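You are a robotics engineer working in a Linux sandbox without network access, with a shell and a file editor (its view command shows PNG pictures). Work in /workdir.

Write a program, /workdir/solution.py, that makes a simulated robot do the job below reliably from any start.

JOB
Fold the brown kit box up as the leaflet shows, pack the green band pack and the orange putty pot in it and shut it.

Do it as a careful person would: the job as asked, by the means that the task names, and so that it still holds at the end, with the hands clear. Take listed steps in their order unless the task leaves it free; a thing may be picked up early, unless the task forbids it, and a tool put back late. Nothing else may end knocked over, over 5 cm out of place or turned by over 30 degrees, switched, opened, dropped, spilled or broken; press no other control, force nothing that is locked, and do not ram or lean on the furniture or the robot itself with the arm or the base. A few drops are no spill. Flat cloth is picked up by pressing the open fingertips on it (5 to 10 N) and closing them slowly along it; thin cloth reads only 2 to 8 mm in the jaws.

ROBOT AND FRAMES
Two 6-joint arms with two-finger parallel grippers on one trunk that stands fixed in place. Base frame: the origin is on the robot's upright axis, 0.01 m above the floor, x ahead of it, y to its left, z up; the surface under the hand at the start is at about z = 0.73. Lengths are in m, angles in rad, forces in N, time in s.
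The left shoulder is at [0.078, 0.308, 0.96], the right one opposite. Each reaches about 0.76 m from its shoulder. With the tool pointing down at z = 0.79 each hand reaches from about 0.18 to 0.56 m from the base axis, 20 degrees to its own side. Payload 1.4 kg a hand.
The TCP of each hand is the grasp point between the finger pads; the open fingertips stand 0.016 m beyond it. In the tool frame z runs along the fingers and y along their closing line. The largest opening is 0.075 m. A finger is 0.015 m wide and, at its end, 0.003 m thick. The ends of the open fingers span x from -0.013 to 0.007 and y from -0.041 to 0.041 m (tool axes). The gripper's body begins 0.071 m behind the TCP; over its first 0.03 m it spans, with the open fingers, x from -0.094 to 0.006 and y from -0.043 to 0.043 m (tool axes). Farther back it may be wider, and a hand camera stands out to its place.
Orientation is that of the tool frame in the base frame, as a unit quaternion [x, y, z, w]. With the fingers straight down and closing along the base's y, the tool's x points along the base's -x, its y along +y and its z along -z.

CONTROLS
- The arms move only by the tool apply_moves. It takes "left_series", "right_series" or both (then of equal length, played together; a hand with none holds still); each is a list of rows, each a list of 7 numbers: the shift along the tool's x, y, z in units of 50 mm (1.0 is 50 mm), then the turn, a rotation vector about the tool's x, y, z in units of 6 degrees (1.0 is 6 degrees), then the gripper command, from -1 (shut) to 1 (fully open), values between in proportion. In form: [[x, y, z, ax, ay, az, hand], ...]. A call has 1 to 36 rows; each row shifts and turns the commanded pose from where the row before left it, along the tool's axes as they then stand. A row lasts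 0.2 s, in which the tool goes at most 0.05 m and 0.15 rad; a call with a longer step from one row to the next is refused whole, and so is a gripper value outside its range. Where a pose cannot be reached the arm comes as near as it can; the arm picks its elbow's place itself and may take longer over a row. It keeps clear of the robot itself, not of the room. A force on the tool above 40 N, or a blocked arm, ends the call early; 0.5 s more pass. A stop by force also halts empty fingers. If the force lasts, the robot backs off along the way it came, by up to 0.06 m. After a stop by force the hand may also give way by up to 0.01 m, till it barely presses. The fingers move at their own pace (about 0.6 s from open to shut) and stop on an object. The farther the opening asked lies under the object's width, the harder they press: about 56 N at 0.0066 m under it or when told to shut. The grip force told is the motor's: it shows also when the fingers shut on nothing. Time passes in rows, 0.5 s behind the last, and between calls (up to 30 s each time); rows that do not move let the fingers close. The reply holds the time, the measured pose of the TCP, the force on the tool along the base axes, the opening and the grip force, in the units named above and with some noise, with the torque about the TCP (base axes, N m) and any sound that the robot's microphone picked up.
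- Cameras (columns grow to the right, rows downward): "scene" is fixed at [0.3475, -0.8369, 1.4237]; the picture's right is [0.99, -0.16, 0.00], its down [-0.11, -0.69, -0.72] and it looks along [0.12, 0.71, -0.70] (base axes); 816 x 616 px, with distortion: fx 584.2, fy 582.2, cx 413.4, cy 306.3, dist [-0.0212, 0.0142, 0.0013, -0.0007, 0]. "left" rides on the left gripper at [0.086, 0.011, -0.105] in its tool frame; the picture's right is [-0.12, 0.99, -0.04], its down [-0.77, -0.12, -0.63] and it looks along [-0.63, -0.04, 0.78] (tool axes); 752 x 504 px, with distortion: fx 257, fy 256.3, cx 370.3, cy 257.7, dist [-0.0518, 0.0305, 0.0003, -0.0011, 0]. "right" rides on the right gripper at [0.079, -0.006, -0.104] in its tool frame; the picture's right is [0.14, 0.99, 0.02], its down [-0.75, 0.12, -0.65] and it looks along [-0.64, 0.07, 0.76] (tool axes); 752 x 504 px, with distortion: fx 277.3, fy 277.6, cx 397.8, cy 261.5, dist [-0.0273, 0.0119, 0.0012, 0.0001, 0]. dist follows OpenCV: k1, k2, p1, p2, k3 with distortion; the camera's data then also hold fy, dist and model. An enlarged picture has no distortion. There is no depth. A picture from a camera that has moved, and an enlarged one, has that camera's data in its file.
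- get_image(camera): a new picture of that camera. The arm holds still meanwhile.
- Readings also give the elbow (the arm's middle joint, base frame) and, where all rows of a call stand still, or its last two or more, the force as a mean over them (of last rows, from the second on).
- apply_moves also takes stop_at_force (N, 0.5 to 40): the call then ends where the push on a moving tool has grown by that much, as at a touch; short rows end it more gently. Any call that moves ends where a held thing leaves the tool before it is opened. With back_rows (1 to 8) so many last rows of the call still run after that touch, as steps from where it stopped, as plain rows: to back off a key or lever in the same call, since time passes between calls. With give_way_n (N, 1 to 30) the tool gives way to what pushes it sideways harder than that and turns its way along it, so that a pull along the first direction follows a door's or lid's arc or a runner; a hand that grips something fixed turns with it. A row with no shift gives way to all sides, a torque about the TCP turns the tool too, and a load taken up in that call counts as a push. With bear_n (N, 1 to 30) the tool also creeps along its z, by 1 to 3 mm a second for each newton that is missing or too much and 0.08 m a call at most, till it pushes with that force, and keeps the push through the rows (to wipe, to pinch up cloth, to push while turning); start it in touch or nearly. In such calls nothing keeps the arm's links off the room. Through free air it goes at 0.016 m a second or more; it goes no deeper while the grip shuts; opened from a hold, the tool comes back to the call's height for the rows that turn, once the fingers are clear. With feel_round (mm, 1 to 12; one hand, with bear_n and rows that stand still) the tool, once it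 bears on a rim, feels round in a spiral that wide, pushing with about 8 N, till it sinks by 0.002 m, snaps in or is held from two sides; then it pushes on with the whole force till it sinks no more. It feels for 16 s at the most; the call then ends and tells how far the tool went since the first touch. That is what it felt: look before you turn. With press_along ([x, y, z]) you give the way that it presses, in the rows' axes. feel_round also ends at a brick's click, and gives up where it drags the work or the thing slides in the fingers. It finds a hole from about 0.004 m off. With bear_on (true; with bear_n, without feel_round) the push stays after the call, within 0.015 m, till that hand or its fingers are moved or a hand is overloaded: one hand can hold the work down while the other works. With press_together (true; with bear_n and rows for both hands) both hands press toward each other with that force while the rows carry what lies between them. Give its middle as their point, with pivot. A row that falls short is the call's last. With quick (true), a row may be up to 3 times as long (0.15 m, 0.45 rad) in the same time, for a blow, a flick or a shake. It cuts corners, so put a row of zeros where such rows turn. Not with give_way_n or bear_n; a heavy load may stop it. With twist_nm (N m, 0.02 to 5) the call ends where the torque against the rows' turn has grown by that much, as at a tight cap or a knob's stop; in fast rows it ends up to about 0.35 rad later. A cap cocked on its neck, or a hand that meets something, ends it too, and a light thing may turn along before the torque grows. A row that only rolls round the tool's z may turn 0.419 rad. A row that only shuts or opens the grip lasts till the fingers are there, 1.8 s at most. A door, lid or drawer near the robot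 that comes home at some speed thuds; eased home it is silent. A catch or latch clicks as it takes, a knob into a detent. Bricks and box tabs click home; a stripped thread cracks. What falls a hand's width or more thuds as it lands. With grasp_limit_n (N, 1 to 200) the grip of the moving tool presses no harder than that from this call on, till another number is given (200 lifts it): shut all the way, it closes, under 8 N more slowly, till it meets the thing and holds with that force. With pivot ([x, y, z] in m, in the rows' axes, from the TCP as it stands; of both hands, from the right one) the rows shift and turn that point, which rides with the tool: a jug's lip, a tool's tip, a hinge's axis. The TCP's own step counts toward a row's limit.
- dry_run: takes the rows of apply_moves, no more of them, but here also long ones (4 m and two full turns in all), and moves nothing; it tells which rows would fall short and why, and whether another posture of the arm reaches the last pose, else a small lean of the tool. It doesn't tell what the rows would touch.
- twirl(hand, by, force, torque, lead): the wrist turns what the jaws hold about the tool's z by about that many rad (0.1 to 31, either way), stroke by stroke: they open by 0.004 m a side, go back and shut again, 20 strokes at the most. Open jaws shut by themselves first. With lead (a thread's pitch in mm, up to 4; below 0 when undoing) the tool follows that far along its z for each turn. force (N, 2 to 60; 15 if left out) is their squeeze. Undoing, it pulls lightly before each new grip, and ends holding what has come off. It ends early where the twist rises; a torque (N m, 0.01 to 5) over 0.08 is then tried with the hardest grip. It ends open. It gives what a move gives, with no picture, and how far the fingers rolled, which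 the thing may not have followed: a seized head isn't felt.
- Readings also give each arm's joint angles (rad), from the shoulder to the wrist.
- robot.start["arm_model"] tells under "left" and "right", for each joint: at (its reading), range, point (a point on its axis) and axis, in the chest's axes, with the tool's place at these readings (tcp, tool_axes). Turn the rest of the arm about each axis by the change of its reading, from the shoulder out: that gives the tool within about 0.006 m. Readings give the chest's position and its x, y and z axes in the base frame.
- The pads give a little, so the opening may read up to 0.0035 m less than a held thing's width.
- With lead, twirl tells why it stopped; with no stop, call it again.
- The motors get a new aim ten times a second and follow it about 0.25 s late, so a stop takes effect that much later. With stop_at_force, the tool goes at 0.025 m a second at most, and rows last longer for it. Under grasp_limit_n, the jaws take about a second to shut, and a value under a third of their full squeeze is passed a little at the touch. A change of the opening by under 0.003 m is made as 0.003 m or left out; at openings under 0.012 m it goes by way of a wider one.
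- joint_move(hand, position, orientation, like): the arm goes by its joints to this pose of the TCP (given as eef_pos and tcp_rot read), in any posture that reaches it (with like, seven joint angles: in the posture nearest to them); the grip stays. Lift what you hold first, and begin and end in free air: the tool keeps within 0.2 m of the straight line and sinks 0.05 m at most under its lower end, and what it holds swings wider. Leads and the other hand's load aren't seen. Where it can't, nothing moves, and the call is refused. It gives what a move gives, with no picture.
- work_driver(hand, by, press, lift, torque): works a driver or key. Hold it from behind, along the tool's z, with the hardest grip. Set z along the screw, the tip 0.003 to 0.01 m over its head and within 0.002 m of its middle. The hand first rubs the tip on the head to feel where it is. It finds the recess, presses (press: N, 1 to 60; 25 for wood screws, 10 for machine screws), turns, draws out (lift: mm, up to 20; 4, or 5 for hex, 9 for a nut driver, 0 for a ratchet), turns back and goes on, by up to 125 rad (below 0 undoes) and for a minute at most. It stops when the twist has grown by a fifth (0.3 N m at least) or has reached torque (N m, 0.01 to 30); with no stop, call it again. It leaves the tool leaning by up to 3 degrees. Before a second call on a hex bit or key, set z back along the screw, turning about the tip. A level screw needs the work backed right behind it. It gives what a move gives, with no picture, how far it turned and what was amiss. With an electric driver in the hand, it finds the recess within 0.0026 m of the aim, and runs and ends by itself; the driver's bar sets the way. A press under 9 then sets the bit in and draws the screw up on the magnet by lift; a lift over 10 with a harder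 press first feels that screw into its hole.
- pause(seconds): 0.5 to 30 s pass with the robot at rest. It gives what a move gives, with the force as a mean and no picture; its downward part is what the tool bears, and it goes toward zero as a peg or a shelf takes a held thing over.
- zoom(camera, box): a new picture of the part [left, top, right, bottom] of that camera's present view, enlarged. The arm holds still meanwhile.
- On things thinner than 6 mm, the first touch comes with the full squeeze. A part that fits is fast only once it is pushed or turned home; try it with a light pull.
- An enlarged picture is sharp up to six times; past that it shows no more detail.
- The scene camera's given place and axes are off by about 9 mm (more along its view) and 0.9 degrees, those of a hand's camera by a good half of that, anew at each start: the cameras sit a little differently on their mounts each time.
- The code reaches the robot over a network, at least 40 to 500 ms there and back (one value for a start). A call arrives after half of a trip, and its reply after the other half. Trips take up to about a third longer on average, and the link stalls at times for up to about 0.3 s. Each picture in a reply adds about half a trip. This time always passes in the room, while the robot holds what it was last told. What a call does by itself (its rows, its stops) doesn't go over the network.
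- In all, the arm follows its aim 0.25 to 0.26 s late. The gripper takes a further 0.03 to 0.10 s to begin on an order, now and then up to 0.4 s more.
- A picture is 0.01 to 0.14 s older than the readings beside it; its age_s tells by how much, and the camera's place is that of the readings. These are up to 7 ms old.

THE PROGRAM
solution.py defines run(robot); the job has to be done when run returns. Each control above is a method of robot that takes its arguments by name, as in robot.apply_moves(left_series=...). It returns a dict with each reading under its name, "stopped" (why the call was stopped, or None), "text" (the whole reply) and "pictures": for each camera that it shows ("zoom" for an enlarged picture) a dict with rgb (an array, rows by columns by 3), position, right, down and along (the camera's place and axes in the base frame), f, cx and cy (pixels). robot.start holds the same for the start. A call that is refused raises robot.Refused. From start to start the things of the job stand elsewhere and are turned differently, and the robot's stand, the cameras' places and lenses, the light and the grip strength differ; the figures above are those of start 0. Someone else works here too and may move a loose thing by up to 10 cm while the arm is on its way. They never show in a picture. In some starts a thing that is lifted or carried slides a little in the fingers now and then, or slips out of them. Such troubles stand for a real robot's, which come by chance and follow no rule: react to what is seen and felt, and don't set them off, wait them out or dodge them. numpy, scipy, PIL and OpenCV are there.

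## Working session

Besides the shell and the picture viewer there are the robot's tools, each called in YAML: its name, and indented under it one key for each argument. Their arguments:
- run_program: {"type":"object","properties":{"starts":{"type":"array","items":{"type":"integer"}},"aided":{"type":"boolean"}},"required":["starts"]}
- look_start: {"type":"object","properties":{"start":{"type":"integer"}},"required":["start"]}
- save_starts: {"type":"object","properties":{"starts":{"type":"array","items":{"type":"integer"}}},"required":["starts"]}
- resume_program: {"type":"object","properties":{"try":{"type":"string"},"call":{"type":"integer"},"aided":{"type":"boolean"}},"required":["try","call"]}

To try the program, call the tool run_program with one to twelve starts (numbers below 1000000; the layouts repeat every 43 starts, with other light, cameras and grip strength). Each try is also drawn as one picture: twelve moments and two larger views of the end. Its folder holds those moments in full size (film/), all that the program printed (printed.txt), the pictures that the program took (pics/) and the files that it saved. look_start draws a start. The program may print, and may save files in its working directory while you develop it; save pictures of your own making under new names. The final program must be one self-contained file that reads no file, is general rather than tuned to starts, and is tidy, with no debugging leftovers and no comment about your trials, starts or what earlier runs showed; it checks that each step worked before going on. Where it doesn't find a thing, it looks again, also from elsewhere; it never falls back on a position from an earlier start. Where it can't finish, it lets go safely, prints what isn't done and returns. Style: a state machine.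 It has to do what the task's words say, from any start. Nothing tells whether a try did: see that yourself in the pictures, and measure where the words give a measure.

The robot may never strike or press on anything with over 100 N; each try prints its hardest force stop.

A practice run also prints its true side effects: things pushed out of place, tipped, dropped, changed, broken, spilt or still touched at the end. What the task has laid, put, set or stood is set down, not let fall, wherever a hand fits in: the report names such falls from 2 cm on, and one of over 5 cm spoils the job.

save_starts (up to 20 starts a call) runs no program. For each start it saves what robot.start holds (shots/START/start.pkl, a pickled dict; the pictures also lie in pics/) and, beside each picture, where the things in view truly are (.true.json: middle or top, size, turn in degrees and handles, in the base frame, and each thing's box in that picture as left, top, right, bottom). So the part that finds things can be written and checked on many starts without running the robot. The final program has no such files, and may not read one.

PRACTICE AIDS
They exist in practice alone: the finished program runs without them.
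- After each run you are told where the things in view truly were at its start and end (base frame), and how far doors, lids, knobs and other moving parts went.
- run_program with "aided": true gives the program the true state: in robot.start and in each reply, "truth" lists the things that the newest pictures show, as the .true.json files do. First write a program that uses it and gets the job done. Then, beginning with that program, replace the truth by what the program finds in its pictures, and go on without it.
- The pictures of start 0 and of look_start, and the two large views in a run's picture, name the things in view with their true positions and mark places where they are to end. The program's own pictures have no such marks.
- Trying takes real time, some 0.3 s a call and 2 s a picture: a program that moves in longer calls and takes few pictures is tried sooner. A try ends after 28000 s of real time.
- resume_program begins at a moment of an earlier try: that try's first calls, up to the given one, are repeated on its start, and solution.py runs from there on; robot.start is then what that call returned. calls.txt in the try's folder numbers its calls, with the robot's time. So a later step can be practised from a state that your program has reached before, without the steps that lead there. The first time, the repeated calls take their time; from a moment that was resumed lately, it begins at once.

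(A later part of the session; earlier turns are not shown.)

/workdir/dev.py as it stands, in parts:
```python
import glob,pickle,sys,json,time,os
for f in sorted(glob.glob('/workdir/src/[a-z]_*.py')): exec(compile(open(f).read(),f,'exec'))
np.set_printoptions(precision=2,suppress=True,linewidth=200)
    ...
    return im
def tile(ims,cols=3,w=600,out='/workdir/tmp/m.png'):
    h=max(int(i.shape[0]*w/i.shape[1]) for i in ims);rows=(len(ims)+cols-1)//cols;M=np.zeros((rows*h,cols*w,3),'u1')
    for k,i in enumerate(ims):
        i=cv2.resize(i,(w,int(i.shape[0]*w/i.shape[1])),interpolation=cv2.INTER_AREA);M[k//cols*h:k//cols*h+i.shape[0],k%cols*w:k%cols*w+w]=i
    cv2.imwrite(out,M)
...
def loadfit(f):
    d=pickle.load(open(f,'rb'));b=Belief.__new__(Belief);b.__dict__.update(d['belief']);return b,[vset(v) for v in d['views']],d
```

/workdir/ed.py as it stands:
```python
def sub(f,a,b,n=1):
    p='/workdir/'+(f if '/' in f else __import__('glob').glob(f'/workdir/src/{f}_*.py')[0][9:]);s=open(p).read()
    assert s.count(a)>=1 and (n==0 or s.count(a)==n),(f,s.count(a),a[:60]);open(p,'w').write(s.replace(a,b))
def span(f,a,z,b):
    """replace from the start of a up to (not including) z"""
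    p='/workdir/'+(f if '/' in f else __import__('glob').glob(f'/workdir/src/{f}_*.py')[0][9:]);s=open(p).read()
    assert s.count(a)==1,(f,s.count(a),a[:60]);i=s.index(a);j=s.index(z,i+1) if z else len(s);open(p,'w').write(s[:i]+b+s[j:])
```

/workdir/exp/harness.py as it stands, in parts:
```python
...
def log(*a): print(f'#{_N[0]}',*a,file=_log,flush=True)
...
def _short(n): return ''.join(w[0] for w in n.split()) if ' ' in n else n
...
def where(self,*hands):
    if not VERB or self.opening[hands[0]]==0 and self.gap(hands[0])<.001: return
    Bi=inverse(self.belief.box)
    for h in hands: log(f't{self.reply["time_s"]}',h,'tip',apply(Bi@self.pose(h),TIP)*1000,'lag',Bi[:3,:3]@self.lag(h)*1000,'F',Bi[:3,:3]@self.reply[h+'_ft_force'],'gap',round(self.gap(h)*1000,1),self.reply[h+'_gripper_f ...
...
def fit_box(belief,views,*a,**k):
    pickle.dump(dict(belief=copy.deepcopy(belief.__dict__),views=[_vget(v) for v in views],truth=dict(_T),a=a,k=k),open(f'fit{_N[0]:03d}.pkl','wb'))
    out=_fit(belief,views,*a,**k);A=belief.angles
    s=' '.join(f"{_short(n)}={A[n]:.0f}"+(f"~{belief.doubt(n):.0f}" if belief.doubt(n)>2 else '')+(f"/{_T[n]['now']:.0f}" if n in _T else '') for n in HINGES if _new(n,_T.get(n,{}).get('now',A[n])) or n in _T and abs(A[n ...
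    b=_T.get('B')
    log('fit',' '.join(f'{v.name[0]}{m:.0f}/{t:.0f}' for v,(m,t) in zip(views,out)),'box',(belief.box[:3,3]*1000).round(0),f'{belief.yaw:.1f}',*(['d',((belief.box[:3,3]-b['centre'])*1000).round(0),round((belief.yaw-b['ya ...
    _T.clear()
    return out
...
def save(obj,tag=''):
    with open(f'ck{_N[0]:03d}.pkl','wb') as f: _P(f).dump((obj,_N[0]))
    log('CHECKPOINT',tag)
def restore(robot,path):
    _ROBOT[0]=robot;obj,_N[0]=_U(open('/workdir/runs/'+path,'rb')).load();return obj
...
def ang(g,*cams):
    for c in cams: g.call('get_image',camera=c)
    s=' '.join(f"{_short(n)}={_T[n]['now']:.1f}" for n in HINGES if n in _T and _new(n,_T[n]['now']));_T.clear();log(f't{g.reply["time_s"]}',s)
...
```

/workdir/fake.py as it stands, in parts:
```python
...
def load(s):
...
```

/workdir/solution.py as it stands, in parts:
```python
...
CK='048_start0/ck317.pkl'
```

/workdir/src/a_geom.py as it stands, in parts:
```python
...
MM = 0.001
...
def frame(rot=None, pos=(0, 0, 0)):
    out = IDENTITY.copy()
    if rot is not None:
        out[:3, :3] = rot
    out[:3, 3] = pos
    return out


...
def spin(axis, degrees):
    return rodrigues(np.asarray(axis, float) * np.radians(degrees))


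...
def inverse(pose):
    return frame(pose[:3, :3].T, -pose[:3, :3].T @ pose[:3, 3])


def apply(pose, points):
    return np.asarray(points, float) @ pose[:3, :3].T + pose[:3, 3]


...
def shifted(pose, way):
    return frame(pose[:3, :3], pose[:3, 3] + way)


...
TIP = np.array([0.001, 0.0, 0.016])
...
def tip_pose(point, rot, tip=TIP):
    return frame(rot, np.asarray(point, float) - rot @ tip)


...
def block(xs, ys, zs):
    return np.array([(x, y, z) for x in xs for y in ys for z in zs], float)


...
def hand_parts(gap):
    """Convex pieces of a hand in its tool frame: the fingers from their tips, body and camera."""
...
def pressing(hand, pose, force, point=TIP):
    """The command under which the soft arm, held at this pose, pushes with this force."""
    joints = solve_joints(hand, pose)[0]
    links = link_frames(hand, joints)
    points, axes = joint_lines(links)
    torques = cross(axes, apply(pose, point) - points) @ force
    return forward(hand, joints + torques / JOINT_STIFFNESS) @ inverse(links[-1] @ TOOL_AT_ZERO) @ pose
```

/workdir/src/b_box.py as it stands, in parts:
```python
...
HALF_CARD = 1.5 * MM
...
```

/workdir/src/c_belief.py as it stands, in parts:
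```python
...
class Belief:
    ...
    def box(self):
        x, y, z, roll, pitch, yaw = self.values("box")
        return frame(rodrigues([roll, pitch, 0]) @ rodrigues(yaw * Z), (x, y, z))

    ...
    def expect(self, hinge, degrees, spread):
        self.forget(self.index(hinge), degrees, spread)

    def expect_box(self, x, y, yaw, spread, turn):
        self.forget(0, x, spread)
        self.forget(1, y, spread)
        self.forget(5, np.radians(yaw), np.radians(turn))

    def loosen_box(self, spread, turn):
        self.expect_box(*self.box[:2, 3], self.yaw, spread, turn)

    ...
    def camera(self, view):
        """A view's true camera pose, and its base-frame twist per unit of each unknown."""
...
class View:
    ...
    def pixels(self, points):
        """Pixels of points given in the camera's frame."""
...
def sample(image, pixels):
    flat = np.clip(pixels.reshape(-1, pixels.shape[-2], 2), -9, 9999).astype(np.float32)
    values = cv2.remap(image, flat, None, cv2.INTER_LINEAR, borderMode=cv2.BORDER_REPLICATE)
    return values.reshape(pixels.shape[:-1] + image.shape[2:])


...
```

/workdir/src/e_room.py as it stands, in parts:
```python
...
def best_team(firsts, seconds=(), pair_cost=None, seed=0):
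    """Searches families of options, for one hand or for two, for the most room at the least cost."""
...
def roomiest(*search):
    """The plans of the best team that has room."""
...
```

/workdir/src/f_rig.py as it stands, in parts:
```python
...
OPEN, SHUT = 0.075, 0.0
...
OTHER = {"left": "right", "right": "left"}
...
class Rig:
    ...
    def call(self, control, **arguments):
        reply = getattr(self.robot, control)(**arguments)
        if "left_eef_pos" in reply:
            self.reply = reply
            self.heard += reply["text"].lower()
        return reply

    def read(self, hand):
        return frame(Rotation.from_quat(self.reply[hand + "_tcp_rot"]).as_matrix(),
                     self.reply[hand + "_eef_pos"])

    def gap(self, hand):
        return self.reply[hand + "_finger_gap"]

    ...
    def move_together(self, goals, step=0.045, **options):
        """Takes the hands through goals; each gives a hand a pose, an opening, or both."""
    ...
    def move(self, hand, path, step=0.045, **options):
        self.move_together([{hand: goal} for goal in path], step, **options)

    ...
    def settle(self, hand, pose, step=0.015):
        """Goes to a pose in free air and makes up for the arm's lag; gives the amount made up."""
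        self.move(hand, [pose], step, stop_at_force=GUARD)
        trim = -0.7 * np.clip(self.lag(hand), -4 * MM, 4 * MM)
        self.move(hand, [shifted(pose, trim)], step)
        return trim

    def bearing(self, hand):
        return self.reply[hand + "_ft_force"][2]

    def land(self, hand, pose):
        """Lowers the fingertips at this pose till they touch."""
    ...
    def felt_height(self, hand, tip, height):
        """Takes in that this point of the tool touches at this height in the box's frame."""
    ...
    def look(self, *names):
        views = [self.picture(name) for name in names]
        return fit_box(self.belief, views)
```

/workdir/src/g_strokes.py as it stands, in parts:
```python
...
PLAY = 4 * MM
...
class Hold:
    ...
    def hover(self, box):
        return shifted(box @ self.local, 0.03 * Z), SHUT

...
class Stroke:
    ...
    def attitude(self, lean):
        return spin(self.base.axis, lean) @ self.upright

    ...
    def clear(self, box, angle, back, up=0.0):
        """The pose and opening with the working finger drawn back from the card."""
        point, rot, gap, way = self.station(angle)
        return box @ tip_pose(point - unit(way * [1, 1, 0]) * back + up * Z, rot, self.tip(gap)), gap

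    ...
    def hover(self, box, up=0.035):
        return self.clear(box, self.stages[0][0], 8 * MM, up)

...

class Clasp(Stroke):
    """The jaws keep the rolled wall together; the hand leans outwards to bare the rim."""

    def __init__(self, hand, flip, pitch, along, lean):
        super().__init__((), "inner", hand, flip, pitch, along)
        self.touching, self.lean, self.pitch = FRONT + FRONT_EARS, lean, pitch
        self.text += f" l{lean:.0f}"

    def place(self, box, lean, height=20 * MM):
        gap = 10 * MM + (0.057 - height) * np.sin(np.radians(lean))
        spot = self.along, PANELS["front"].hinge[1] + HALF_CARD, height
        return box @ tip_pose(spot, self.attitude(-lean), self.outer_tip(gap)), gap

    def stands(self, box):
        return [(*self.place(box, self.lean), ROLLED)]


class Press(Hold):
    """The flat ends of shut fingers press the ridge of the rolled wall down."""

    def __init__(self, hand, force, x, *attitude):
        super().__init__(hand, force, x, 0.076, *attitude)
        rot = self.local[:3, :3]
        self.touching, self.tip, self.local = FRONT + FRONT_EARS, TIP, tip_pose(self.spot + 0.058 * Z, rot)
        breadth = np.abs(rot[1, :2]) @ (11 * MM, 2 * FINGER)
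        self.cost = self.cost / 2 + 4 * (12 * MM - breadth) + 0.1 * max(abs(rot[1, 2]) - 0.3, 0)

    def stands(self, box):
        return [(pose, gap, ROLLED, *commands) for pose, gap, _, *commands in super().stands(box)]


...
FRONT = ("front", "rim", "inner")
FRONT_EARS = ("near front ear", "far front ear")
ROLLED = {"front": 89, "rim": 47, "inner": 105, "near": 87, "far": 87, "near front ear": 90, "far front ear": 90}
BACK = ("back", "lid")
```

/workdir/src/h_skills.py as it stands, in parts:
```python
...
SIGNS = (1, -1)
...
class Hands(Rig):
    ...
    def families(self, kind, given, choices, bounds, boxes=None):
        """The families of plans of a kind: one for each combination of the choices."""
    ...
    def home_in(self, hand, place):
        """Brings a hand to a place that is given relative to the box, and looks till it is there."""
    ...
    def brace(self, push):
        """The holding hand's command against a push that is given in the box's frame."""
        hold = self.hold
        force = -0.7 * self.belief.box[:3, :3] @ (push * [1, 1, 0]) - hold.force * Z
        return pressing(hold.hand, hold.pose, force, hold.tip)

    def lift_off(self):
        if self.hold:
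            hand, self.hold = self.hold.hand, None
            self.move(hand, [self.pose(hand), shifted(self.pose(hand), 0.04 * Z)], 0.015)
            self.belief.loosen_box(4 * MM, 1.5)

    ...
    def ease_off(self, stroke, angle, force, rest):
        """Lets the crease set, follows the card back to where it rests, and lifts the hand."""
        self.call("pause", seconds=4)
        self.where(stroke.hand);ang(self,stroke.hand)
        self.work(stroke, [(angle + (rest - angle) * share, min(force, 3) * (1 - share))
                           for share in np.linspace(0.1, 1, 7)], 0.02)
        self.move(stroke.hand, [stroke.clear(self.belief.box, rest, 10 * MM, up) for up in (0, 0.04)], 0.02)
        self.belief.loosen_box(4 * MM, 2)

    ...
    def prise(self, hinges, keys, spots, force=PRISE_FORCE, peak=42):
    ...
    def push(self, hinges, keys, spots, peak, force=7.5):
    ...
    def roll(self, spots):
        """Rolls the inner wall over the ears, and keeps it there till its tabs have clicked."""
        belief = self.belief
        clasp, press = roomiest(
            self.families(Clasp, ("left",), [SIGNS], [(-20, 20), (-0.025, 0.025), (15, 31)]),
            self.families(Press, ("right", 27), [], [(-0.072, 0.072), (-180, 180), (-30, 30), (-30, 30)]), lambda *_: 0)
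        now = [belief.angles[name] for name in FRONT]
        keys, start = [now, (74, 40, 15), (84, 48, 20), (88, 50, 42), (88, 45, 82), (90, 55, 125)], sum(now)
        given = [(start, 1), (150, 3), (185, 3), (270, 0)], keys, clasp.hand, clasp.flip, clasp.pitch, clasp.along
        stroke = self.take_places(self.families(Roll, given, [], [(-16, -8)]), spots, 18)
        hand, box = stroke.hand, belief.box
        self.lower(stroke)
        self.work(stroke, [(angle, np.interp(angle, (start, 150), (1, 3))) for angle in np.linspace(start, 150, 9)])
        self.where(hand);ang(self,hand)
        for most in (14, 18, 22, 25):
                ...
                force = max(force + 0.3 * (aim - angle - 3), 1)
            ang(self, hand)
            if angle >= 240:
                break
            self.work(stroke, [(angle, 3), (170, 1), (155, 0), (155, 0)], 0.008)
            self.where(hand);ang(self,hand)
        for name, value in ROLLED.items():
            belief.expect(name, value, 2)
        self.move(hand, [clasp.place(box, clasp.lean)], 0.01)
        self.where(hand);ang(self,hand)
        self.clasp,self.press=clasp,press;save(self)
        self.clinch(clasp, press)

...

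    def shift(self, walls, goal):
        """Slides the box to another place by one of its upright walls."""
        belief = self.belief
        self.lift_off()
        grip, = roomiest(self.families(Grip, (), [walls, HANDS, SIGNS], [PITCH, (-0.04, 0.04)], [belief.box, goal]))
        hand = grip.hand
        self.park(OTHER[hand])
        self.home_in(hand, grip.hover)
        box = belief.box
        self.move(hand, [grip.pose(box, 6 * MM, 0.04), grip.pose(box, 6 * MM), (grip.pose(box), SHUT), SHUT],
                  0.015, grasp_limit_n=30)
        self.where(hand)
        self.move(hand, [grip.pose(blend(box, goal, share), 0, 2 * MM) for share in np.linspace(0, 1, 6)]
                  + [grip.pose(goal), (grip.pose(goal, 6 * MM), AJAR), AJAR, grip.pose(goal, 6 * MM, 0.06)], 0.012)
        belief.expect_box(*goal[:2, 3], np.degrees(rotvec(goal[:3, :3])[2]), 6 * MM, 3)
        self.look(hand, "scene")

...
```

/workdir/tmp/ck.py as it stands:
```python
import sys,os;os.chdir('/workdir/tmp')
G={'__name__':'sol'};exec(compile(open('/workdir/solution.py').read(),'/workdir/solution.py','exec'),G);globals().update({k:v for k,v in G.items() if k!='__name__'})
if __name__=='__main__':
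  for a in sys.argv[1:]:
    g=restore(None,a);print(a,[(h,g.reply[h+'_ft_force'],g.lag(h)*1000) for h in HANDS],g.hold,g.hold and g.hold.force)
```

```bash
cd /workdir && cat dev.py; cat > tmp/t5.py <<'E'
import sys;sys.path.insert(0,'/workdir')
from dev import *
b,V,d=loadfit('/workdir/runs/036_start0/fit238.pkl');fit_box(b,V);v=V[0]
xs=np.arange(-95,20,.1);ys=np.arange(202,172,-.1)
P=np.stack([*np.meshgrid(xs,ys),np.full((len(ys),len(xs)),1.5)],-1)*MM
im=sample(v.rgb,v.pixels(apply(inverse(b.camera(v)[0])@b.box,P))).copy()
for y in range(175,202,5):
    cv2.line(im,(0,int((202-y)*10)),(30,int((202-y)*10)),(255,0,0));cv2.line(im,(640,int((202-y)*10)),(660,int((202-y)*10)),(255,0,0));cv2.putText(im,str(y),(32,int((202-y)*10)+4),0,.4,(255,0,0))
cv2.imwrite('/workdir/tmp/m.png',im[...,::-1])
E
python3 tmp/t5.py
```

```text
import glob,pickle,sys,json,time,os
for f in sorted(glob.glob('/workdir/src/[a-z]_*.py')): exec(compile(open(f).read(),f,'exec'))
np.set_printoptions(precision=2,suppress=True,linewidth=200)
def dbg(view,scale=1):
    im=view.rgb[...,::-1].copy();sk,miss,top,met=view.debug
    for p,f,m in zip(sk.pixels,sk.free,met):
        cv2.circle(im,tuple(int(round(x*16)) for x in p),20,((0,255,0) if f else (255,255,0)) if m else ((0,0,255) if f else (255,0,255)),-1,cv2.LINE_AA,4)
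    return im
def tile(ims,cols=3,w=600,out='/workdir/tmp/m.png'):
    h=max(int(i.shape[0]*w/i.shape[1]) for i in ims);rows=(len(ims)+cols-1)//cols;M=np.zeros((rows*h,cols*w,3),'u1')
    for k,i in enumerate(ims):
        i=cv2.resize(i,(w,int(i.shape[0]*w/i.shape[1])),interpolation=cv2.INTER_AREA);M[k//cols*h:k//cols*h+i.shape[0],k%cols*w:k%cols*w+w]=i
    cv2.imwrite(out,M)
def vset(d):
    v=View.__new__(View);d=dict(d);v.rgb=cv2.imdecode(d.pop('jpg'),1);v.hidden=cv2.imdecode(d.pop('hid'),0);v.__dict__.update(d);v.smooth=cv2.GaussianBlur(v.rgb.astype(np.float32),(0,0),0.8)+8;return v
def loadfit(f):
    d=pickle.load(open(f,'rb'));b=Belief.__new__(Belief);b.__dict__.update(d['belief']);return b,[vset(v) for v in d['views']],d
```

View /workdir/tmp/m.png

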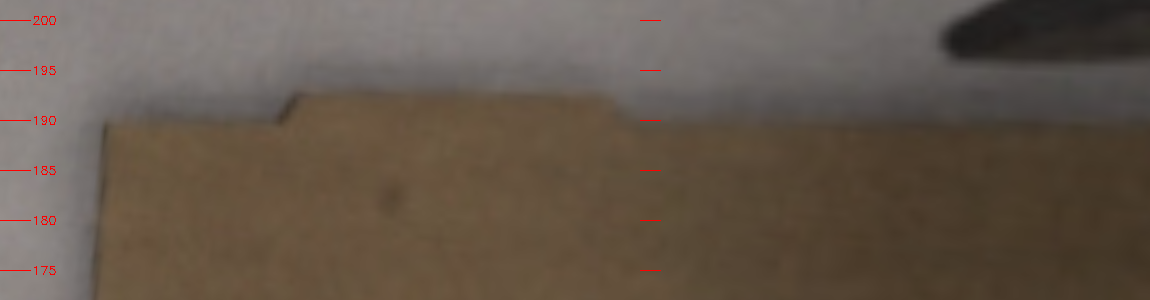

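```bash
cd /workdir && python3 - <<'E'
import json,glob,numpy as np,collections
R=collections.defaultdict(list)
for s in range(20):
    T={}
    for f in glob.glob(f'shots/{s}/pics/*.true.json'):
        d=json.load(open(f))
        for t in (d if isinstance(d,list) else d.get('things',d)): T[t['name']]=t
    B=T['brown kit box'];a=np.radians(B['yaw']-180);y=np.array([-np.sin(a),np.cos(a),0]);x=np.array([np.cos(a),np.sin(a),0])
    for n,t in T.items():
        if n.startswith('brown kit box ') and 'pivot' in t:
            R[n].append([(np.array(t[k])-B['centre'])@v*1000 for k in('pivot','centre') for v in(x,y,np.array([0,0,1]))]+t['shut_open']+([*((np.array(t['handles'][0])-B['centre'])@np.array([x,y]).T*1000)] if 'handles' in t else []))
        if n.endswith('inside'): R[n].append([(np.array(t['top'])-B['centre'])@v*1000 for v in(x,y)])
for n,v in R.items(): print(n[14:],len(v),np.mean(v,0).round(1))
E
```

```text
inside 20 [ 0.1 -1.6]
right side 14 [ -91.4    0.     0.  -118.2   -0.     0.    90.     0. ]
back wall 19 [-1.000e-01 -8.160e+01  0.000e+00 -1.000e-01 -1.083e+02  1.000e-01
  9.000e+01  0.000e+00]
right back ear 15 [-1.189e+02 -7.810e+01  0.000e+00 -1.181e+02 -1.075e+02  1.000e-01
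  9.000e+01  0.000e+00 -1.139e+02 -1.302e+02]
front wall 13 [1.000e-01 8.150e+01 0.000e+00 3.000e-01 1.082e+02 0.000e+00 9.000e+01
 0.000e+00]
right front ear 11 [-118.7   78.     0.  -117.8  107.7    0.    90.     0.  -113.6  130.3]
wall top 10 [2.000e-01 1.345e+02 0.000e+00 1.000e-01 1.381e+02 0.000e+00 9.000e+01
 0.000e+00]
right lid wing 11 [-8.740e+01 -2.112e+02  1.000e-01 -1.078e+02 -2.143e+02  1.000e-01
  9.000e+01  0.000e+00 -1.244e+02 -2.268e+02]
lid 13 [-1.000e-01 -1.346e+02  0.000e+00  0.000e+00 -2.110e+02  1.000e-01
  9.000e+01  0.000e+00]
inner wall 7 [4.000e-01 1.414e+02 0.000e+00 1.000e-01 1.675e+02 0.000e+00 9.000e+01
 0.000e+00 1.000e-01 1.857e+02]
left back ear 8 [ 118.8  -78.1    0.   118.  -107.4    0.    90.     0.   107.6 -130. ]
lid flap 4 [  -0.5 -287.3    0.    -0.7 -309.4    0.    90.     0.    -0.5 -324.3]
left front ear 4 [119.3  77.9   0.  118.4 107.1   0.   90.    0.  108.3 130.2]
left lid wing 4 [  86.5 -211.1    0.3  107.4 -214.2    0.3   90.     0.   123.8 -227. ]
left side 3 [ 91.6   0.2   0.  118.3   0.5   0.   90.    0. ]
```

```bash
cd /workdir && cat > tmp/p3.py <<'E'
import os;os.environ["OMP_NUM_THREADS"]=os.environ["OPENBLAS_NUM_THREADS"]="1"
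exec(open('/workdir/tmp/ck.py').read().split("if __name__")[0])
g=restore(None,'048_start0/ck317.pkl')
for s in range(4):
    t=best_team(g.families(Clasp,('left',1),[],[(-25,25),(-.07,.07),(2,4)]),g.families(Press,('right',24),[],[(-.08,.08),(-180,180),(-40,40),(-40,40)]),lambda *a:0,seed=s)
    print(t.room,[(round(o.room*1000),o.plan) for o in t.options])
E
python3 tmp/p3.py
```

```text
-0.01014237 [(25, Clasp left inner at-15 f1 p-7 l4 g0), (12, Hold right [-47.  76.] lean [-26. -20.] x [-0.3  0.9])]
-0.009938478 [(25, Clasp left inner at5 f1 p-8 l3 g0), (17, Hold right [-35.  76.] lean [-27. -22.] x [-0.3  0.9])]
-0.0061131855 [(16, Clasp left inner at26 f1 p-3 l4 g0), (25, Hold right [-2. 76.] lean [-34. -23.] x [-0.4  0.9])]
-0.010950192 [(16, Clasp left inner at22 f1 p-2 l3 g0), (28, Hold right [-8. 76.] lean [-31. -21.] x [-0.4  0.9])]
```

```bash
cd /workdir && for r in 041 042 043 044 045; do ./L $r | cut -c1-190 | tail -9; done
```

```text
/workdir/runs/041_start0
#340 WHY (np.float64(-8.9), [(-9, Hold right [-37 77] lean [-17 -32] x [-0.1 0.8])])
#340 Traceback (most recent call last): >run:1598 >main:1627 >roomiest:893
<run_path>.Trouble: the hands have no room for the next step


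/workdir/runs/042_start0
#340 TEXT stopped in row 1 (right hand): the force on the tool passed its limit at 40 N (the readings are from after the stop); the commanded pose is now the measured one ['stops so far: 1, 
#340 Traceback (most recent call last): >run:1598 >main:1625 >move:986 >move_together:983
<run_path>.Trouble: a move was cut short


/workdir/runs/043_start0
#339 21.7
#340 20.8
#341 TEXT stopped in row 11 (left hand): the force on the tool passed its limit at 48 N (the readings are from after the stop); the commanded pose is now the measured one ['stops so far: 1, 
#341 Traceback (most recent call last): >run:1598 >main:1626 >move:986 >move_together:983
<run_path>.Trouble: a move was cut short


/workdir/runs/044_start0
#340 roomiest 4.5 27 Pinch left front at-28 f1 p-38 g0 Hold right [68 77] lean [8 -11] x [0.1 1]
#342 t576.1 left tip [-30.4 79.7 29] lag [-2.6 1.7 -1.1] F [-1.2 2.1 -0.8] gap 8.7 13.1 tilt [-34.7 -0.2]
#343 fit l29/110 box [383 -150 735] 11.1 d [25 6 1] -1 tilt1 front=90/90 rim=57/58 inner=122/121 near=88/88 nfe=90/90 nbe=73/72 far=88/88 ffe=90 fbe=72/72
#345 fit r31/79 box [383 -147 735] 10.9 d [25 9 1] 0 
#355 Traceback (most recent call last): >run:1598 >main:1634 >land:1029
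<run_path>.Trouble: the fingertips met nothing


#343 t569.4 left tip [-44.6 69.2 16.1] lag [24.7 -22.8 3.5] F [1.1 0.3 16.3] gap 11.8 4.4 tilt [18.3 1.6] 
#345 t570.7 left tip [-45.2 69.6 14.7] lag [23.3 -21.3 6.2] F [0.6 -1.3 18.2] gap 11.8 4.6 tilt [18.6 1.1] 
#347 t571.8 left tip [-45.7 70.4 14] lag [22.4 -19.9 9.9] F [1.5 -0.2 23] gap 11.8 3.5 tilt [18.5 1.3] 
#349 t573.0 left tip [-45.8 70.9 11.5] lag [22 -18.9 11.9] F [0.7 -0.7 26.2] gap 11.8 4.4 tilt [18.7 1.1] 
#351 t574.1 left tip [-46.5 72 8.6] lag [21.2 -17.6 13.8] F [1.2 1.7 27.4] gap 11.8 3.6 tilt [18.9 0.8] 
#353 t575.6 left tip [-46.8 72.1 7.9] lag [20.9 -17.6 18] F [2.8 -1.4 32] gap 11.8 4.2 tilt [19 0.7]  front=87.5 rim=51.9 inner=95.6
#358 fit l101/101 box [369 -162 735] 18.0 d [-15 -4 3] -1 inner=115/115 ffe=90
#358 CHECKPOINT 
```

```bash
cd /workdir && python3 - <<'E'
from ed import *
span('g','class Clasp','class Press','''class Clasp(Stroke):
    """The jaws pinch the rolled wall together."""

    def __init__(self, hand, flip, pitch, along):
        super().__init__((), "inner", hand, flip, pitch, along)
        self.touching, self.pitch = FRONT + FRONT_EARS, pitch

    def pose(self, box, up=0.0):
        return box @ tip_pose((self.along, 78 * MM, 20 * MM + up), self.attitude(-1))

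    def stands(self, box):
        return [(self.pose(box, up), 0.02, ROLLED) for up in (0, 0.05)]


class Chock(Hold):
    """Shut fingers stand on the floor against the foot of the inner wall."""

    def __init__(self, hand, force, x, *attitude):
        super().__init__(hand, force, x, 0.06, *attitude)
        fingers = apply(self.local, hand_parts(SHUT)[:2])
        self.slack = 73.5 * MM - fingers[:, :4, 1].max()
        self.cost = self.cost / 3 + 3 * max(fingers[..., 1].max() - fingers[:, :4, 1].max(), 0)

    def stands(self, box):
        return [(shifted(pose, -5 * MM * box[:3, 1]), gap, ROLLED, *commands) for pose, gap, _, *commands in super().stands(box)]


''')
sub('g','"rim": 47, "inner": 105, "near": 87, "far": 87','"rim": 57, "inner": 122, "near": 88, "far": 88')
E
cat > tmp/p3.py <<'E'
import os;os.environ["OMP_NUM_THREADS"]=os.environ["OPENBLAS_NUM_THREADS"]="1"
exec(open('/workdir/tmp/ck.py').read().split("if __name__")[0])
def job(a):
    x,y,yaw=a
    g=restore(None,'040_start0/ck339.pkl');b=g.belief;b.expect_box(x,y,yaw,.001,.1)
    g.obstacles={'left':(block((0,1),(y+.255,1),(0,g.table+.125)),(-.02,0))}
    t=min((best_team(g.families(Clasp,('left',),[SIGNS],[(-20,20),(-.025,.025)]),g.families(Chock,('right',15),[],[(-.065,.065),(-180,180),(-35,35),(-45,-10)]),lambda *a:0,seed=s) for s in range(2)),key=cost_of)
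    return f'{a} {t.room*1000:.0f}/{t.cost*1000:.0f} '+str([(round(o.room*1000),o.plan) for o in t.options])
from multiprocessing import Pool
for o in Pool(2).imap(job,[(.385,-.15,12),(.385,-.04,12),(.35,-.15,12),(.42,-.15,-10),(.385,-.15,30)]): print(o)
g=restore(None,'040_start0/ck339.pkl');print(apply(inverse(g.belief.box)@g.pose('left'),TIP)*1000,g.gap('left'),g.opening,g.reply['left_gripper_force'])
E
./mk exp/e17.py; python3 tmp/p3.py
```

```text
(0.385, -0.15, 12) 8/17 [(16, Clasp left inner at25 f1 p-7 g0), (12, Hold right [-35.  60.] lean [-18. -40.] x [-0.9  0.3])]
(0.385, -0.04, 12) 11/14 [(16, Clasp left inner at25 f1 p-2 g0), (11, Hold right [-33.  60.] lean [-19. -39.] x [-0.9  0.3])]
(0.35, -0.15, 12) 0/28 [(15, Clasp left inner at25 f1 p-2 g0), (0, Hold right [-27.  60.] lean [-30. -38.] x [-0.9  0.4])]
(0.42, -0.15, -10) 4/33 [(10, Clasp left inner at22 f1 p-20 g0), (8, Hold right [-23.  60.] lean [-24. -39.] x [-0.9  0.5])]
(0.385, -0.15, 30) 12/12 [(16, Clasp left inner at25 f1 p-0 g0), (12, Hold right [-32.  60.] lean [-19. -40.] x [-0.9  0.4])]
[ 4.8 75.9 27.9] 0.0095 {'left': np.float64(0.0), 'right': np.float64(0.0)} 10.3
```

```bash
cd /workdir && cat > exp/e17.py <<'E'
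def main(robot):
    g=restore(robot,CK);h='left';o='right';b=g.belief;g.call('pause',seconds=.5);g.look(h)
    clasp,ch=roomiest(g.families(Clasp,(h,1,0,.005),[],[]),g.families(Chock,(o,15),[],[(-.065,.065),(-180,180),(-35,35),(-45,-10)]),lambda *a:0)
    g.lift_off();g.home_in(o,ch.hover);pose=b.box@ch.local;yy=b.box[:3,1]
    g.land(o,pose);g.felt_height(o,ch.tip,HALF_CARD);pose=shifted(b.box@ch.local,(ch.slack+PLAY)*yy)
    for F in(3*yy-2*Z,3*yy-15*Z):
        g.move(o,[pressing(o,pose,F,ch.tip)],.006);log(apply(inverse(b.box)@g.pose(o),ch.tip)*1000,g.bearing(o),ch.slack);g.where(h)
    g.move(h,[.03,.03],grasp_limit_n=200);ang(g,h)
    g.move(h,[shifted(g.pose(h),.06*Z)],.02);g.look(h);save(g)
    press,_=roomiest(g.families(Press,(h,27),[],[(-.06,.06),(-180,180),(-30,30),(-10,35)]),g.families(lambda:ch,(),[],[]),lambda *a:0)
    g.home_in(h,press.hover);pose=b.box@press.local
    trim=g.settle(h,shifted(pose,9*MM*Z))
    for force in (3,10,18,press.force):
        g.move(h,[pressing(h,shifted(pose,trim-.2*MM*force*Z),-force*Z)],.008)
        log(apply(inverse(b.box)@g.pose(h),TIP)*1000,g.bearing(h));ang(g,h)
    g.call('pause',seconds=4);ang(g,h);save(g)
    g.move(h,[pose,press.hover(b.box)],.012);ang(g,h)
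    g.move(o,[g.pose(o),shifted(g.pose(o),.01*Z-.03*yy)],.01);ang(g,h);save(g)
E
./mk exp/e17.py 040_start0/ck339.pkl
```

```text
(no output)
```

resume_program:
  try: "040_start0"
  call: 339
  aided: true

```text
start 0: the program ran to its end; ended at 607 s after 36 calls; force stops 0; side effects: none; picture: runs/051_start0/film.png
truly, at the start (base frame, m): brown kit box middle [0.387, -0.178, 0.732], turned -168.0 degrees; green band pack middle [0.556, 0.026, 0.749], turned 94.0 degrees; brown kit box inside top [0.388, -0.18, 0.733], turned -168.0 degrees; orange putty pot middle [0.591, -0.101, 0.752], turned 96.0 degrees; blue lead middle [0.452, 0.393, 0.743]; brown kit box right side middle [0.272, -0.202, 0.732], turned to -0.0 degrees (shut 90.0, open 0.0); red lead middle [0.452, 0.361, 0.743]; brown kit box back wall middle [0.409, -0.284, 0.732], turned to 0.0 degrees (shut 90.0, open 0.0); brown kit box right back ear middle [0.294, -0.307, 0.732], turned to -0.0 degrees (shut 90.0, open 0.0); black lead middle [0.453, 0.33, 0.743]; brown kit box front wall middle [0.366, -0.072, 0.732], turned to 0.1 degrees (shut 90.0, open 0.0); brown kit box right front ear middle [0.25, -0.097, 0.732], turned to 0.1 degrees (shut 90.0, open 0.0); blue plug middle [0.223, 0.39, 0.747], turned 90.0 degrees; red plug middle [0.224, 0.359, 0.747], turned -88.0 degrees; yellow lead middle [0.453, 0.299, 0.743]; brown kit box wall top middle [0.36, -0.043, 0.732], turned to 0.0 degrees (shut 90.0, open 0.0)
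truly, at the end (base frame, m): brown kit box middle [0.388, -0.136, 0.732], turned -169.0 degrees; green band pack middle [0.556, 0.026, 0.749], turned 94.0 degrees; brown kit box inside top [0.388, -0.137, 0.733], turned -169.0 degrees; orange putty pot middle [0.591, -0.101, 0.752], turned 96.0 degrees; brown kit box inner wall middle [0.371, -0.049, 0.789], turned to 69.8 degrees (shut 90.0, open 0.0); brown kit box right side middle [0.294, -0.154, 0.758], turned to 80.5 degrees (shut 90.0, open 0.0); brown kit box right front ear middle [0.306, -0.067, 0.763], turned to 80.5 degrees (shut 90.0, open 0.0); brown kit box wall top middle [0.366, -0.025, 0.778], turned to 38.3 degrees (shut 90.0, open 0.0); brown kit box front wall middle [0.369, -0.04, 0.753], turned to 53.2 degrees (shut 90.0, open 0.0); brown kit box left front ear middle [0.438, -0.042, 0.763], turned to 81.4 degrees (shut 90.0, open 0.0); brown kit box right back ear middle [0.337, -0.234, 0.762], turned to 72.5 degrees (shut 90.0, open 0.0); brown kit box left side middle [0.482, -0.117, 0.758], turned to 80.2 degrees (shut 90.0, open 0.0); brown kit box back wall middle [0.409, -0.242, 0.732], turned to -0.0 degrees (shut 90.0, open 0.0); brown kit box left back ear middle [0.472, -0.208, 0.762], turned to 71.7 degrees (shut 90.0, open 0.0); kit goods board middle [0.57, -0.02, 0.735], turned -80.0 degrees; brown kit box lid middle [0.429, -0.343, 0.732], turned to 0.0 degrees (shut 90.0, open 0.0)
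truly, parts that move: brown kit box right side turns from 90 (shut) to 0 (open) degrees: -0 at the start, -0 to 88.3 on the way, 80.5 at the end; brown kit box back wall turns from 90 (shut) to 0 (open) degrees: 0 at the start, 0 to 0.8 on the way, -0 at the end; brown kit box right back ear turns from 90 (shut) to 0 (open) degrees: -0 at the start, -0 to 72.6 on the way, 72.5 at the end; brown kit box front wall turns from 90 (shut) to 0 (open) degrees: 0.1 at the start, 0.1 to 90.5 on the way, 53.2 at the end; brown kit box right front ear turns from 90 (shut) to 0 (open) degrees: 0.1 at the start, 0.1 to 90 on the way, 80.5 at the end; brown kit box wall top turns from 90 (shut) to 0 (open) degrees: 0 at the start, 0 to 70 on the way, 38.3 at the end; brown kit box inner wall turns from 90 (shut) to 0 (open) degrees: 121.3 at the start, 69.8 to 121.3 on the way, 69.8 at the end; brown kit box left back ear turns from 90 (shut) to 0 (open) degrees: 71.8 at the start, 71.7 to 71.8 on the way, 71.7 at the end
```

```bash
cd /workdir && ./L
```

```text
/workdir/runs/051_start0
#341 fit l81/83 box [385 -153 735] 11.1 d [-14 -4 2] -1 tilt1 front=91/90 rim=56/56 inner=121/121 near=87/88 nfe=90/90 nbe=73/73 far=88/88 ffe=82 fbe=72/72
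#341 roomiest 4.8 28 Clasp left inner at5 f1 p0 g0 Hold right [-30 60] lean [-20 -39] x [-0.9 0.4]
#344 fit r38/39 box [383 -145 735] 11.4 d [-12 3 2] -1 tilt1 rim=59/59
#346 fit r28/28 box [382 -146 735] 11.7 d [-12 2 2] 0 tilt1 
#352 [-33.2 76.3 2.5] -0.3 0.011696661548727325
#352 t578.6 left tip [3.4 76.6 27.1] lag [1.2 4.1 1.1] F [1 -1.3 -0.2] gap 8.7 12.7 tilt [-2.6 -1.1]
#353 [-34.9 74.1 -2.5] 17.1 0.011696661548727325
#353 t580.7 left tip [3.5 75.4 26.3] lag [1.2 2.9 0.3] F [0.5 1.5 -0.1] gap 8.7 13.5 tilt [-2.5 -0.9] 
#357 fit l87/94 box [380 -148 735] 10.5 d [-13 -3 3] -1 
#357 CHECKPOINT 
#357 roomiest 10.1 11 Hold left [11 76] lean [-8 8] x [-0.7 -0.7] Hold right [-30 60] lean [-20 -39] x [-0.9 0.4]
#359 fit l86/91 box [383 -148 735] 10.9 d [-10 -3 3] 0 
#362 [8 80.8 56.3] 2.8 
#364 [7.1 82.1 53.8] 15.7 
#366 [5.2 85.5 49.5] 23.6 rim=68.0 inner=112.0
#368 [3 88.7 43.2] 27.4  
#371 CHECKPOINT   front=53.2 rim=38.3 inner=69.8 near=80.5 nfe=80.5 far=80.2
#375 CHECKPOINT 
```

```bash
cd /workdir && ls runs/051_start0/pics | grep png | tail -8 | tr '\n' ' '; python3 - <<'E'
import cv2,glob,numpy as np
F=sorted(glob.glob('/workdir/runs/051_start0/pics/*_left.png'))[-7:-1]
I=[cv2.resize(cv2.imread(f)[170:330,270:450],None,fx=2.6,fy=2.6,interpolation=cv2.INTER_CUBIC) for f in F]
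cv2.imwrite('/workdir/tmp/m.png',cv2.convertScaleAbs(np.vstack([np.hstack(I[:3]),np.hstack(I[3:])]),alpha=1.6))
E
```

```text
409_left.png 413_left.png 415_left.png 418_left.png 420_left.png 422_left.png 424_left.png 426_left.png 
```

View /workdir/tmp/m.png

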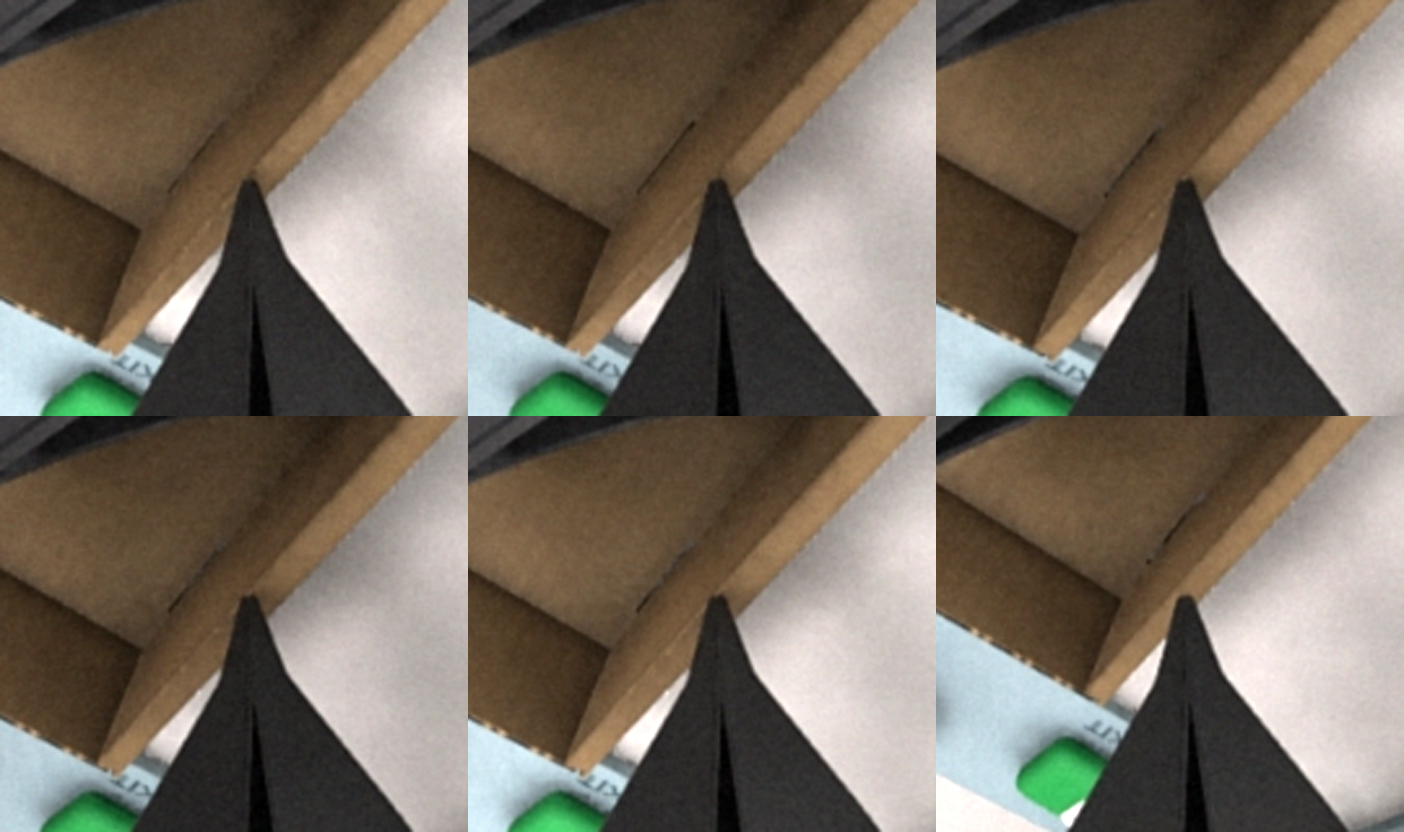

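```bash
cd /workdir && cat >> exp/harness.py <<'E'
def fine(g,cam,*names):
    g.call('get_image',camera=cam);log('A',*(f"{_short(n)}={_T[n]['now']:.1f}" for n in names or FRONT+('near','far') if n in _T));_T.clear()
E
cat > exp/e17.py <<'E'
def main(robot):
    g=restore(robot,CK);h='left';o='right';b=g.belief;g.call('pause',seconds=.5);fine(g,h);yy=b.box[:3,1]
    press=Press(h,27,.011,45,-8,8)
    for d in(.002,.004):
        pose=shifted(b.box@press.local,-d*yy)
        g.move(h,[g.pose(h),shifted(pose,.012*Z)],.012)
        trim=g.settle(h,shifted(pose,6*MM*Z));fine(g,h)
        for force in (3,12,22,30):
            g.move(h,[pressing(h,shifted(pose,trim-.2*MM*force*Z),-force*Z)],.008)
        log(apply(inverse(b.box)@g.pose(h),TIP)*1000,g.bearing(h));fine(g,h)
        g.call('pause',seconds=4);fine(g,h)
        if 'click' in g.heard: break
    save(g)
    g.move(o,[g.pose(o),shifted(g.pose(o),.006*Z-.008*yy)],.01);fine(g,h)
    for force in (20,10,5,2,0):
        g.move(h,[pressing(h,shifted(pose,trim-.2*MM*force*Z),-force*Z)],.008);log(g.bearing(h));fine(g,h)
E
./mk exp/e17.py 051_start0/ck371.pkl
```

```text
(no output)
```

resume_program:
  try: "051_start0"
  call: 371
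  aided: true

```text
start 0: the program ran to its end; ended at 643 s after 36 calls; force stops 0; side effects: none; picture: runs/052_start0/film.png
truly, at the start (base frame, m): brown kit box middle [0.387, -0.178, 0.732], turned -168.0 degrees; green band pack middle [0.556, 0.026, 0.749], turned 94.0 degrees; brown kit box inside top [0.388, -0.18, 0.733], turned -168.0 degrees; orange putty pot middle [0.591, -0.101, 0.752], turned 96.0 degrees; blue lead middle [0.452, 0.393, 0.743]; brown kit box right side middle [0.272, -0.202, 0.732], turned to -0.0 degrees (shut 90.0, open 0.0); red lead middle [0.452, 0.361, 0.743]; brown kit box back wall middle [0.409, -0.284, 0.732], turned to 0.0 degrees (shut 90.0, open 0.0); brown kit box right back ear middle [0.294, -0.307, 0.732], turned to -0.0 degrees (shut 90.0, open 0.0); black lead middle [0.453, 0.33, 0.743]; brown kit box front wall middle [0.366, -0.072, 0.732], turned to 0.1 degrees (shut 90.0, open 0.0); brown kit box right front ear middle [0.25, -0.097, 0.732], turned to 0.1 degrees (shut 90.0, open 0.0); blue plug middle [0.223, 0.39, 0.747], turned 90.0 degrees; red plug middle [0.224, 0.359, 0.747], turned -88.0 degrees; yellow lead middle [0.453, 0.299, 0.743]; brown kit box wall top middle [0.36, -0.043, 0.732], turned to 0.0 degrees (shut 90.0, open 0.0)
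truly, at the end (base frame, m): brown kit box middle [0.393, -0.145, 0.732], turned -169.0 degrees; green band pack middle [0.556, 0.026, 0.749], turned 94.0 degrees; orange putty pot middle [0.591, -0.101, 0.752], turned 96.0 degrees; brown kit box wall top middle [0.378, -0.068, 0.785], turned to 88.0 degrees (shut 90.0, open 0.0); brown kit box right front ear middle [0.316, -0.08, 0.759], turned to 89.6 degrees (shut 90.0, open 0.0); brown kit box inner wall middle [0.378, -0.072, 0.759], turned to 91.3 degrees (shut 90.0, open 0.0); brown kit box front wall middle [0.377, -0.065, 0.758], turned to 89.5 degrees (shut 90.0, open 0.0); brown kit box right side middle [0.303, -0.163, 0.758], turned to 89.2 degrees (shut 90.0, open 0.0); brown kit box left side middle [0.483, -0.127, 0.758], turned to 89.2 degrees (shut 90.0, open 0.0); brown kit box right back ear middle [0.347, -0.243, 0.759], turned to 72.6 degrees (shut 90.0, open 0.0); brown kit box back wall middle [0.414, -0.251, 0.732], turned to -0.0 degrees (shut 90.0, open 0.0); brown kit box left back ear middle [0.472, -0.219, 0.759], turned to 71.8 degrees (shut 90.0, open 0.0); kit goods board middle [0.57, -0.02, 0.735], turned -80.0 degrees; suction unit middle [0.324, 0.179, 0.789], turned -179.0 degrees; brown kit box lid middle [0.433, -0.352, 0.732], turned to 0.0 degrees (shut 90.0, open 0.0); brown kit box right lid wing middle [0.329, -0.376, 0.732], turned to 0.0 degrees (shut 90.0, open 0.0)
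truly, parts that move: brown kit box right side turns from 90 (shut) to 0 (open) degrees: -0 at the start, -0 to 89.2 on the way, 89.2 at the end; brown kit box back wall turns from 90 (shut) to 0 (open) degrees: 0 at the start, 0 to 0.8 on the way, -0 at the end; brown kit box right back ear turns from 90 (shut) to 0 (open) degrees: -0 at the start, -0 to 72.6 on the way, 72.6 at the end; brown kit box front wall turns from 90 (shut) to 0 (open) degrees: 0.1 at the start, 0.1 to 90.5 on the way, 89.5 at the end; brown kit box right front ear turns from 90 (shut) to 0 (open) degrees: 0.1 at the start, 0.1 to 90 on the way, 89.6 at the end; brown kit box wall top turns from 90 (shut) to 0 (open) degrees: 0 at the start, 0 to 89.3 on the way, 88 at the end; brown kit box inner wall turns from 90 (shut) to 0 (open) degrees: 121.3 at the start, 91.2 to 121.3 on the way, 91.3 at the end; brown kit box left back ear turns from 90 (shut) to 0 (open) degrees: 71.8 at the start, 71.8 to 71.8 on the way, 71.8 at the end
```

```bash
cd /workdir && ./L
```

```text
/workdir/runs/052_start0
#373 A front=90.0 rim=70.1 inner=110.0 near=88.3 far=88.3
#377 A front=90.0 rim=69.2 inner=110.8 near=88.3 far=88.3
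#381 [4.3 86.6 42.3] 30.9
#382 A front=90.0 rim=70.2 inner=109.9 near=88.3 far=88.3
#384 A front=89.9 rim=70.6 inner=109.5 near=88.4 far=88.4
#388 A front=90.0 rim=69.7 inner=110.3 near=88.3 far=88.3
#392 [3.5 85.2 41.9] 32.3
#393 A front=89.9 rim=70.7 inner=109.4 near=88.4 far=88.4
#395 A front=89.9 rim=71.1 inner=109.0 near=88.4 far=88.4
#395 CHECKPOINT 
#396 TEXT None ['heard: click, click']
#397 A front=89.5 rim=88.1 inner=92.0 near=89.1 far=89.1
#398 24.1
#399 A front=89.6 rim=89.3 inner=91.2 near=89.2 far=89.2
#400 11.1
#401 A front=89.6 rim=89.3 inner=91.2 near=89.2 far=89.2
#402 4.6
#403 A front=89.5 rim=88.0 inner=91.3 near=89.2 far=89.2
#404 1.7
#405 A front=89.5 rim=88.0 inner=91.3 near=89.2 far=89.2
#406 -1.4
#407 A front=89.5 rim=88.0 inner=91.3 near=89.2 far=89.2
```

```bash
cd /workdir && python3 - <<'E'
from ed import *
sub('g','(self.along, 78 * MM, 20 * MM + up)','(self.along, 78 * MM, 32 * MM + up)')
sub('g','for up in (0, 0.05)]','for up in (0, 0.04)]')
span('h','        clasp, press = roomiest(','        now = [belief','''        clasp, chock = roomiest(
            self.families(Clasp, ("left",), [SIGNS], [(-20, 20), (-0.025, 0.025)]),
            self.families(Chock, ("right", 15), [], [(-0.065, 0.065), (-180, 180), (-35, 35), (-45, -10)]), lambda *_: 0)
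''')
span('h','        self.move(hand, [clasp.place(box, clasp.lean)], 0.01)','    def shift(','''        self.move_together([{hand: (clasp.pose(box), 0.012), OTHER[hand]: self.brace(0 * Z)}], 0.008, grasp_limit_n=16)
        self.move(hand, [SHUT, SHUT])
        self.where(hand);ang(self,hand)
        self.clinch(clasp, chock)

    def bear_down(self, hand, pose, forces):
        self.move(hand, [pressing(hand, shifted(pose, -0.2 * MM * force * Z), -force * Z) for force in forces], 0.008)

    def clinch(self, clasp, chock):
        """One hand keeps the foot of the inner wall in while the other presses the tabs into their slots."""
        belief, hand, other = self.belief, clasp.hand, chock.hand
        self.lift_off()
        self.home_in(other, chock.hover)
        self.land(other, belief.box @ chock.local)
        onward = belief.box[:3, 1]
        seat = shifted(belief.box @ chock.local, (chock.slack + PLAY) * onward)
        seating = [pressing(other, seat, 3 * onward - down * Z, chock.tip) for down in (2, 2, chock.force)]
        self.move(other, seating, 0.006)
        self.move(hand, [0.03, 0.03, clasp.pose(belief.box, 0.055)], 0.02, grasp_limit_n=200)
        belief.loosen_box(4 * MM, 2)
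        press, _ = roomiest(self.families(Press, (hand, 27), [], [(-0.05, 0.05), (-180, 180), (-30, 30), (-10, 35)]),
                            self.families(lambda: chock, (), [], []), lambda *_: 0)
        self.home_in(hand, press.hover)
        pose = shifted(belief.box @ press.local, -MM * onward)
        pose = shifted(pose, self.settle(hand, shifted(pose, 9 * MM * Z)))
        self.heard = ""
        for _ in range(4):
            self.bear_down(hand, pose, (3, 12, 20, press.force))
            ang(self, hand)
            eased = self.pose(other)
            self.move(other, [eased, shifted(eased, 6 * MM * Z - 8 * MM * onward)], 0.005)
            if "click" in self.heard:
                break
            self.bear_down(hand, pose, (8,))
            self.move(other, seating, 0.006)
        self.move(hand, [pose, press.hover(belief.box)], 0.012)
        self.move(other, [shifted(chock.hover(belief.box)[0], -5 * MM * onward)], 0.012)
        for name in (*FRONT, *FRONT_EARS, "near", "far"):
            belief.expect(name, 89.5, 0.5)
        belief.loosen_box(5 * MM, 2)
        self.look(hand)

''')
E
cat > exp/e17.py <<'E'
def main(robot):
    g=restore(robot,CK);h='left';o='right';b=g.belief;g.call('pause',seconds=.5);yy=b.box[:3,1]
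    g.move(o,[g.pose(o),shifted(g.pose(o),.006*Z-.008*yy)],.005)
    g.move(h,[g.pose(h),shifted(g.pose(h),.05*Z)],.012);g.move(o,[shifted(g.pose(o),.03*Z-.02*yy)],.012);g.look(h)
    g.shift(['near','far'],frame(spin(Z,0),(.375,g.yi-.115,b.box[2,3])));save(g)
    sp=((-65,65),(-230,-160));K=[(0,),(180,)]
    g.prise(('far wing',),K,sp,8);save(g)
    g.push(('far wing',),K,sp,165,6);save(g)
E
./mk exp/e17.py 052_start0/ck395.pkl
```

```text
(no output)
```

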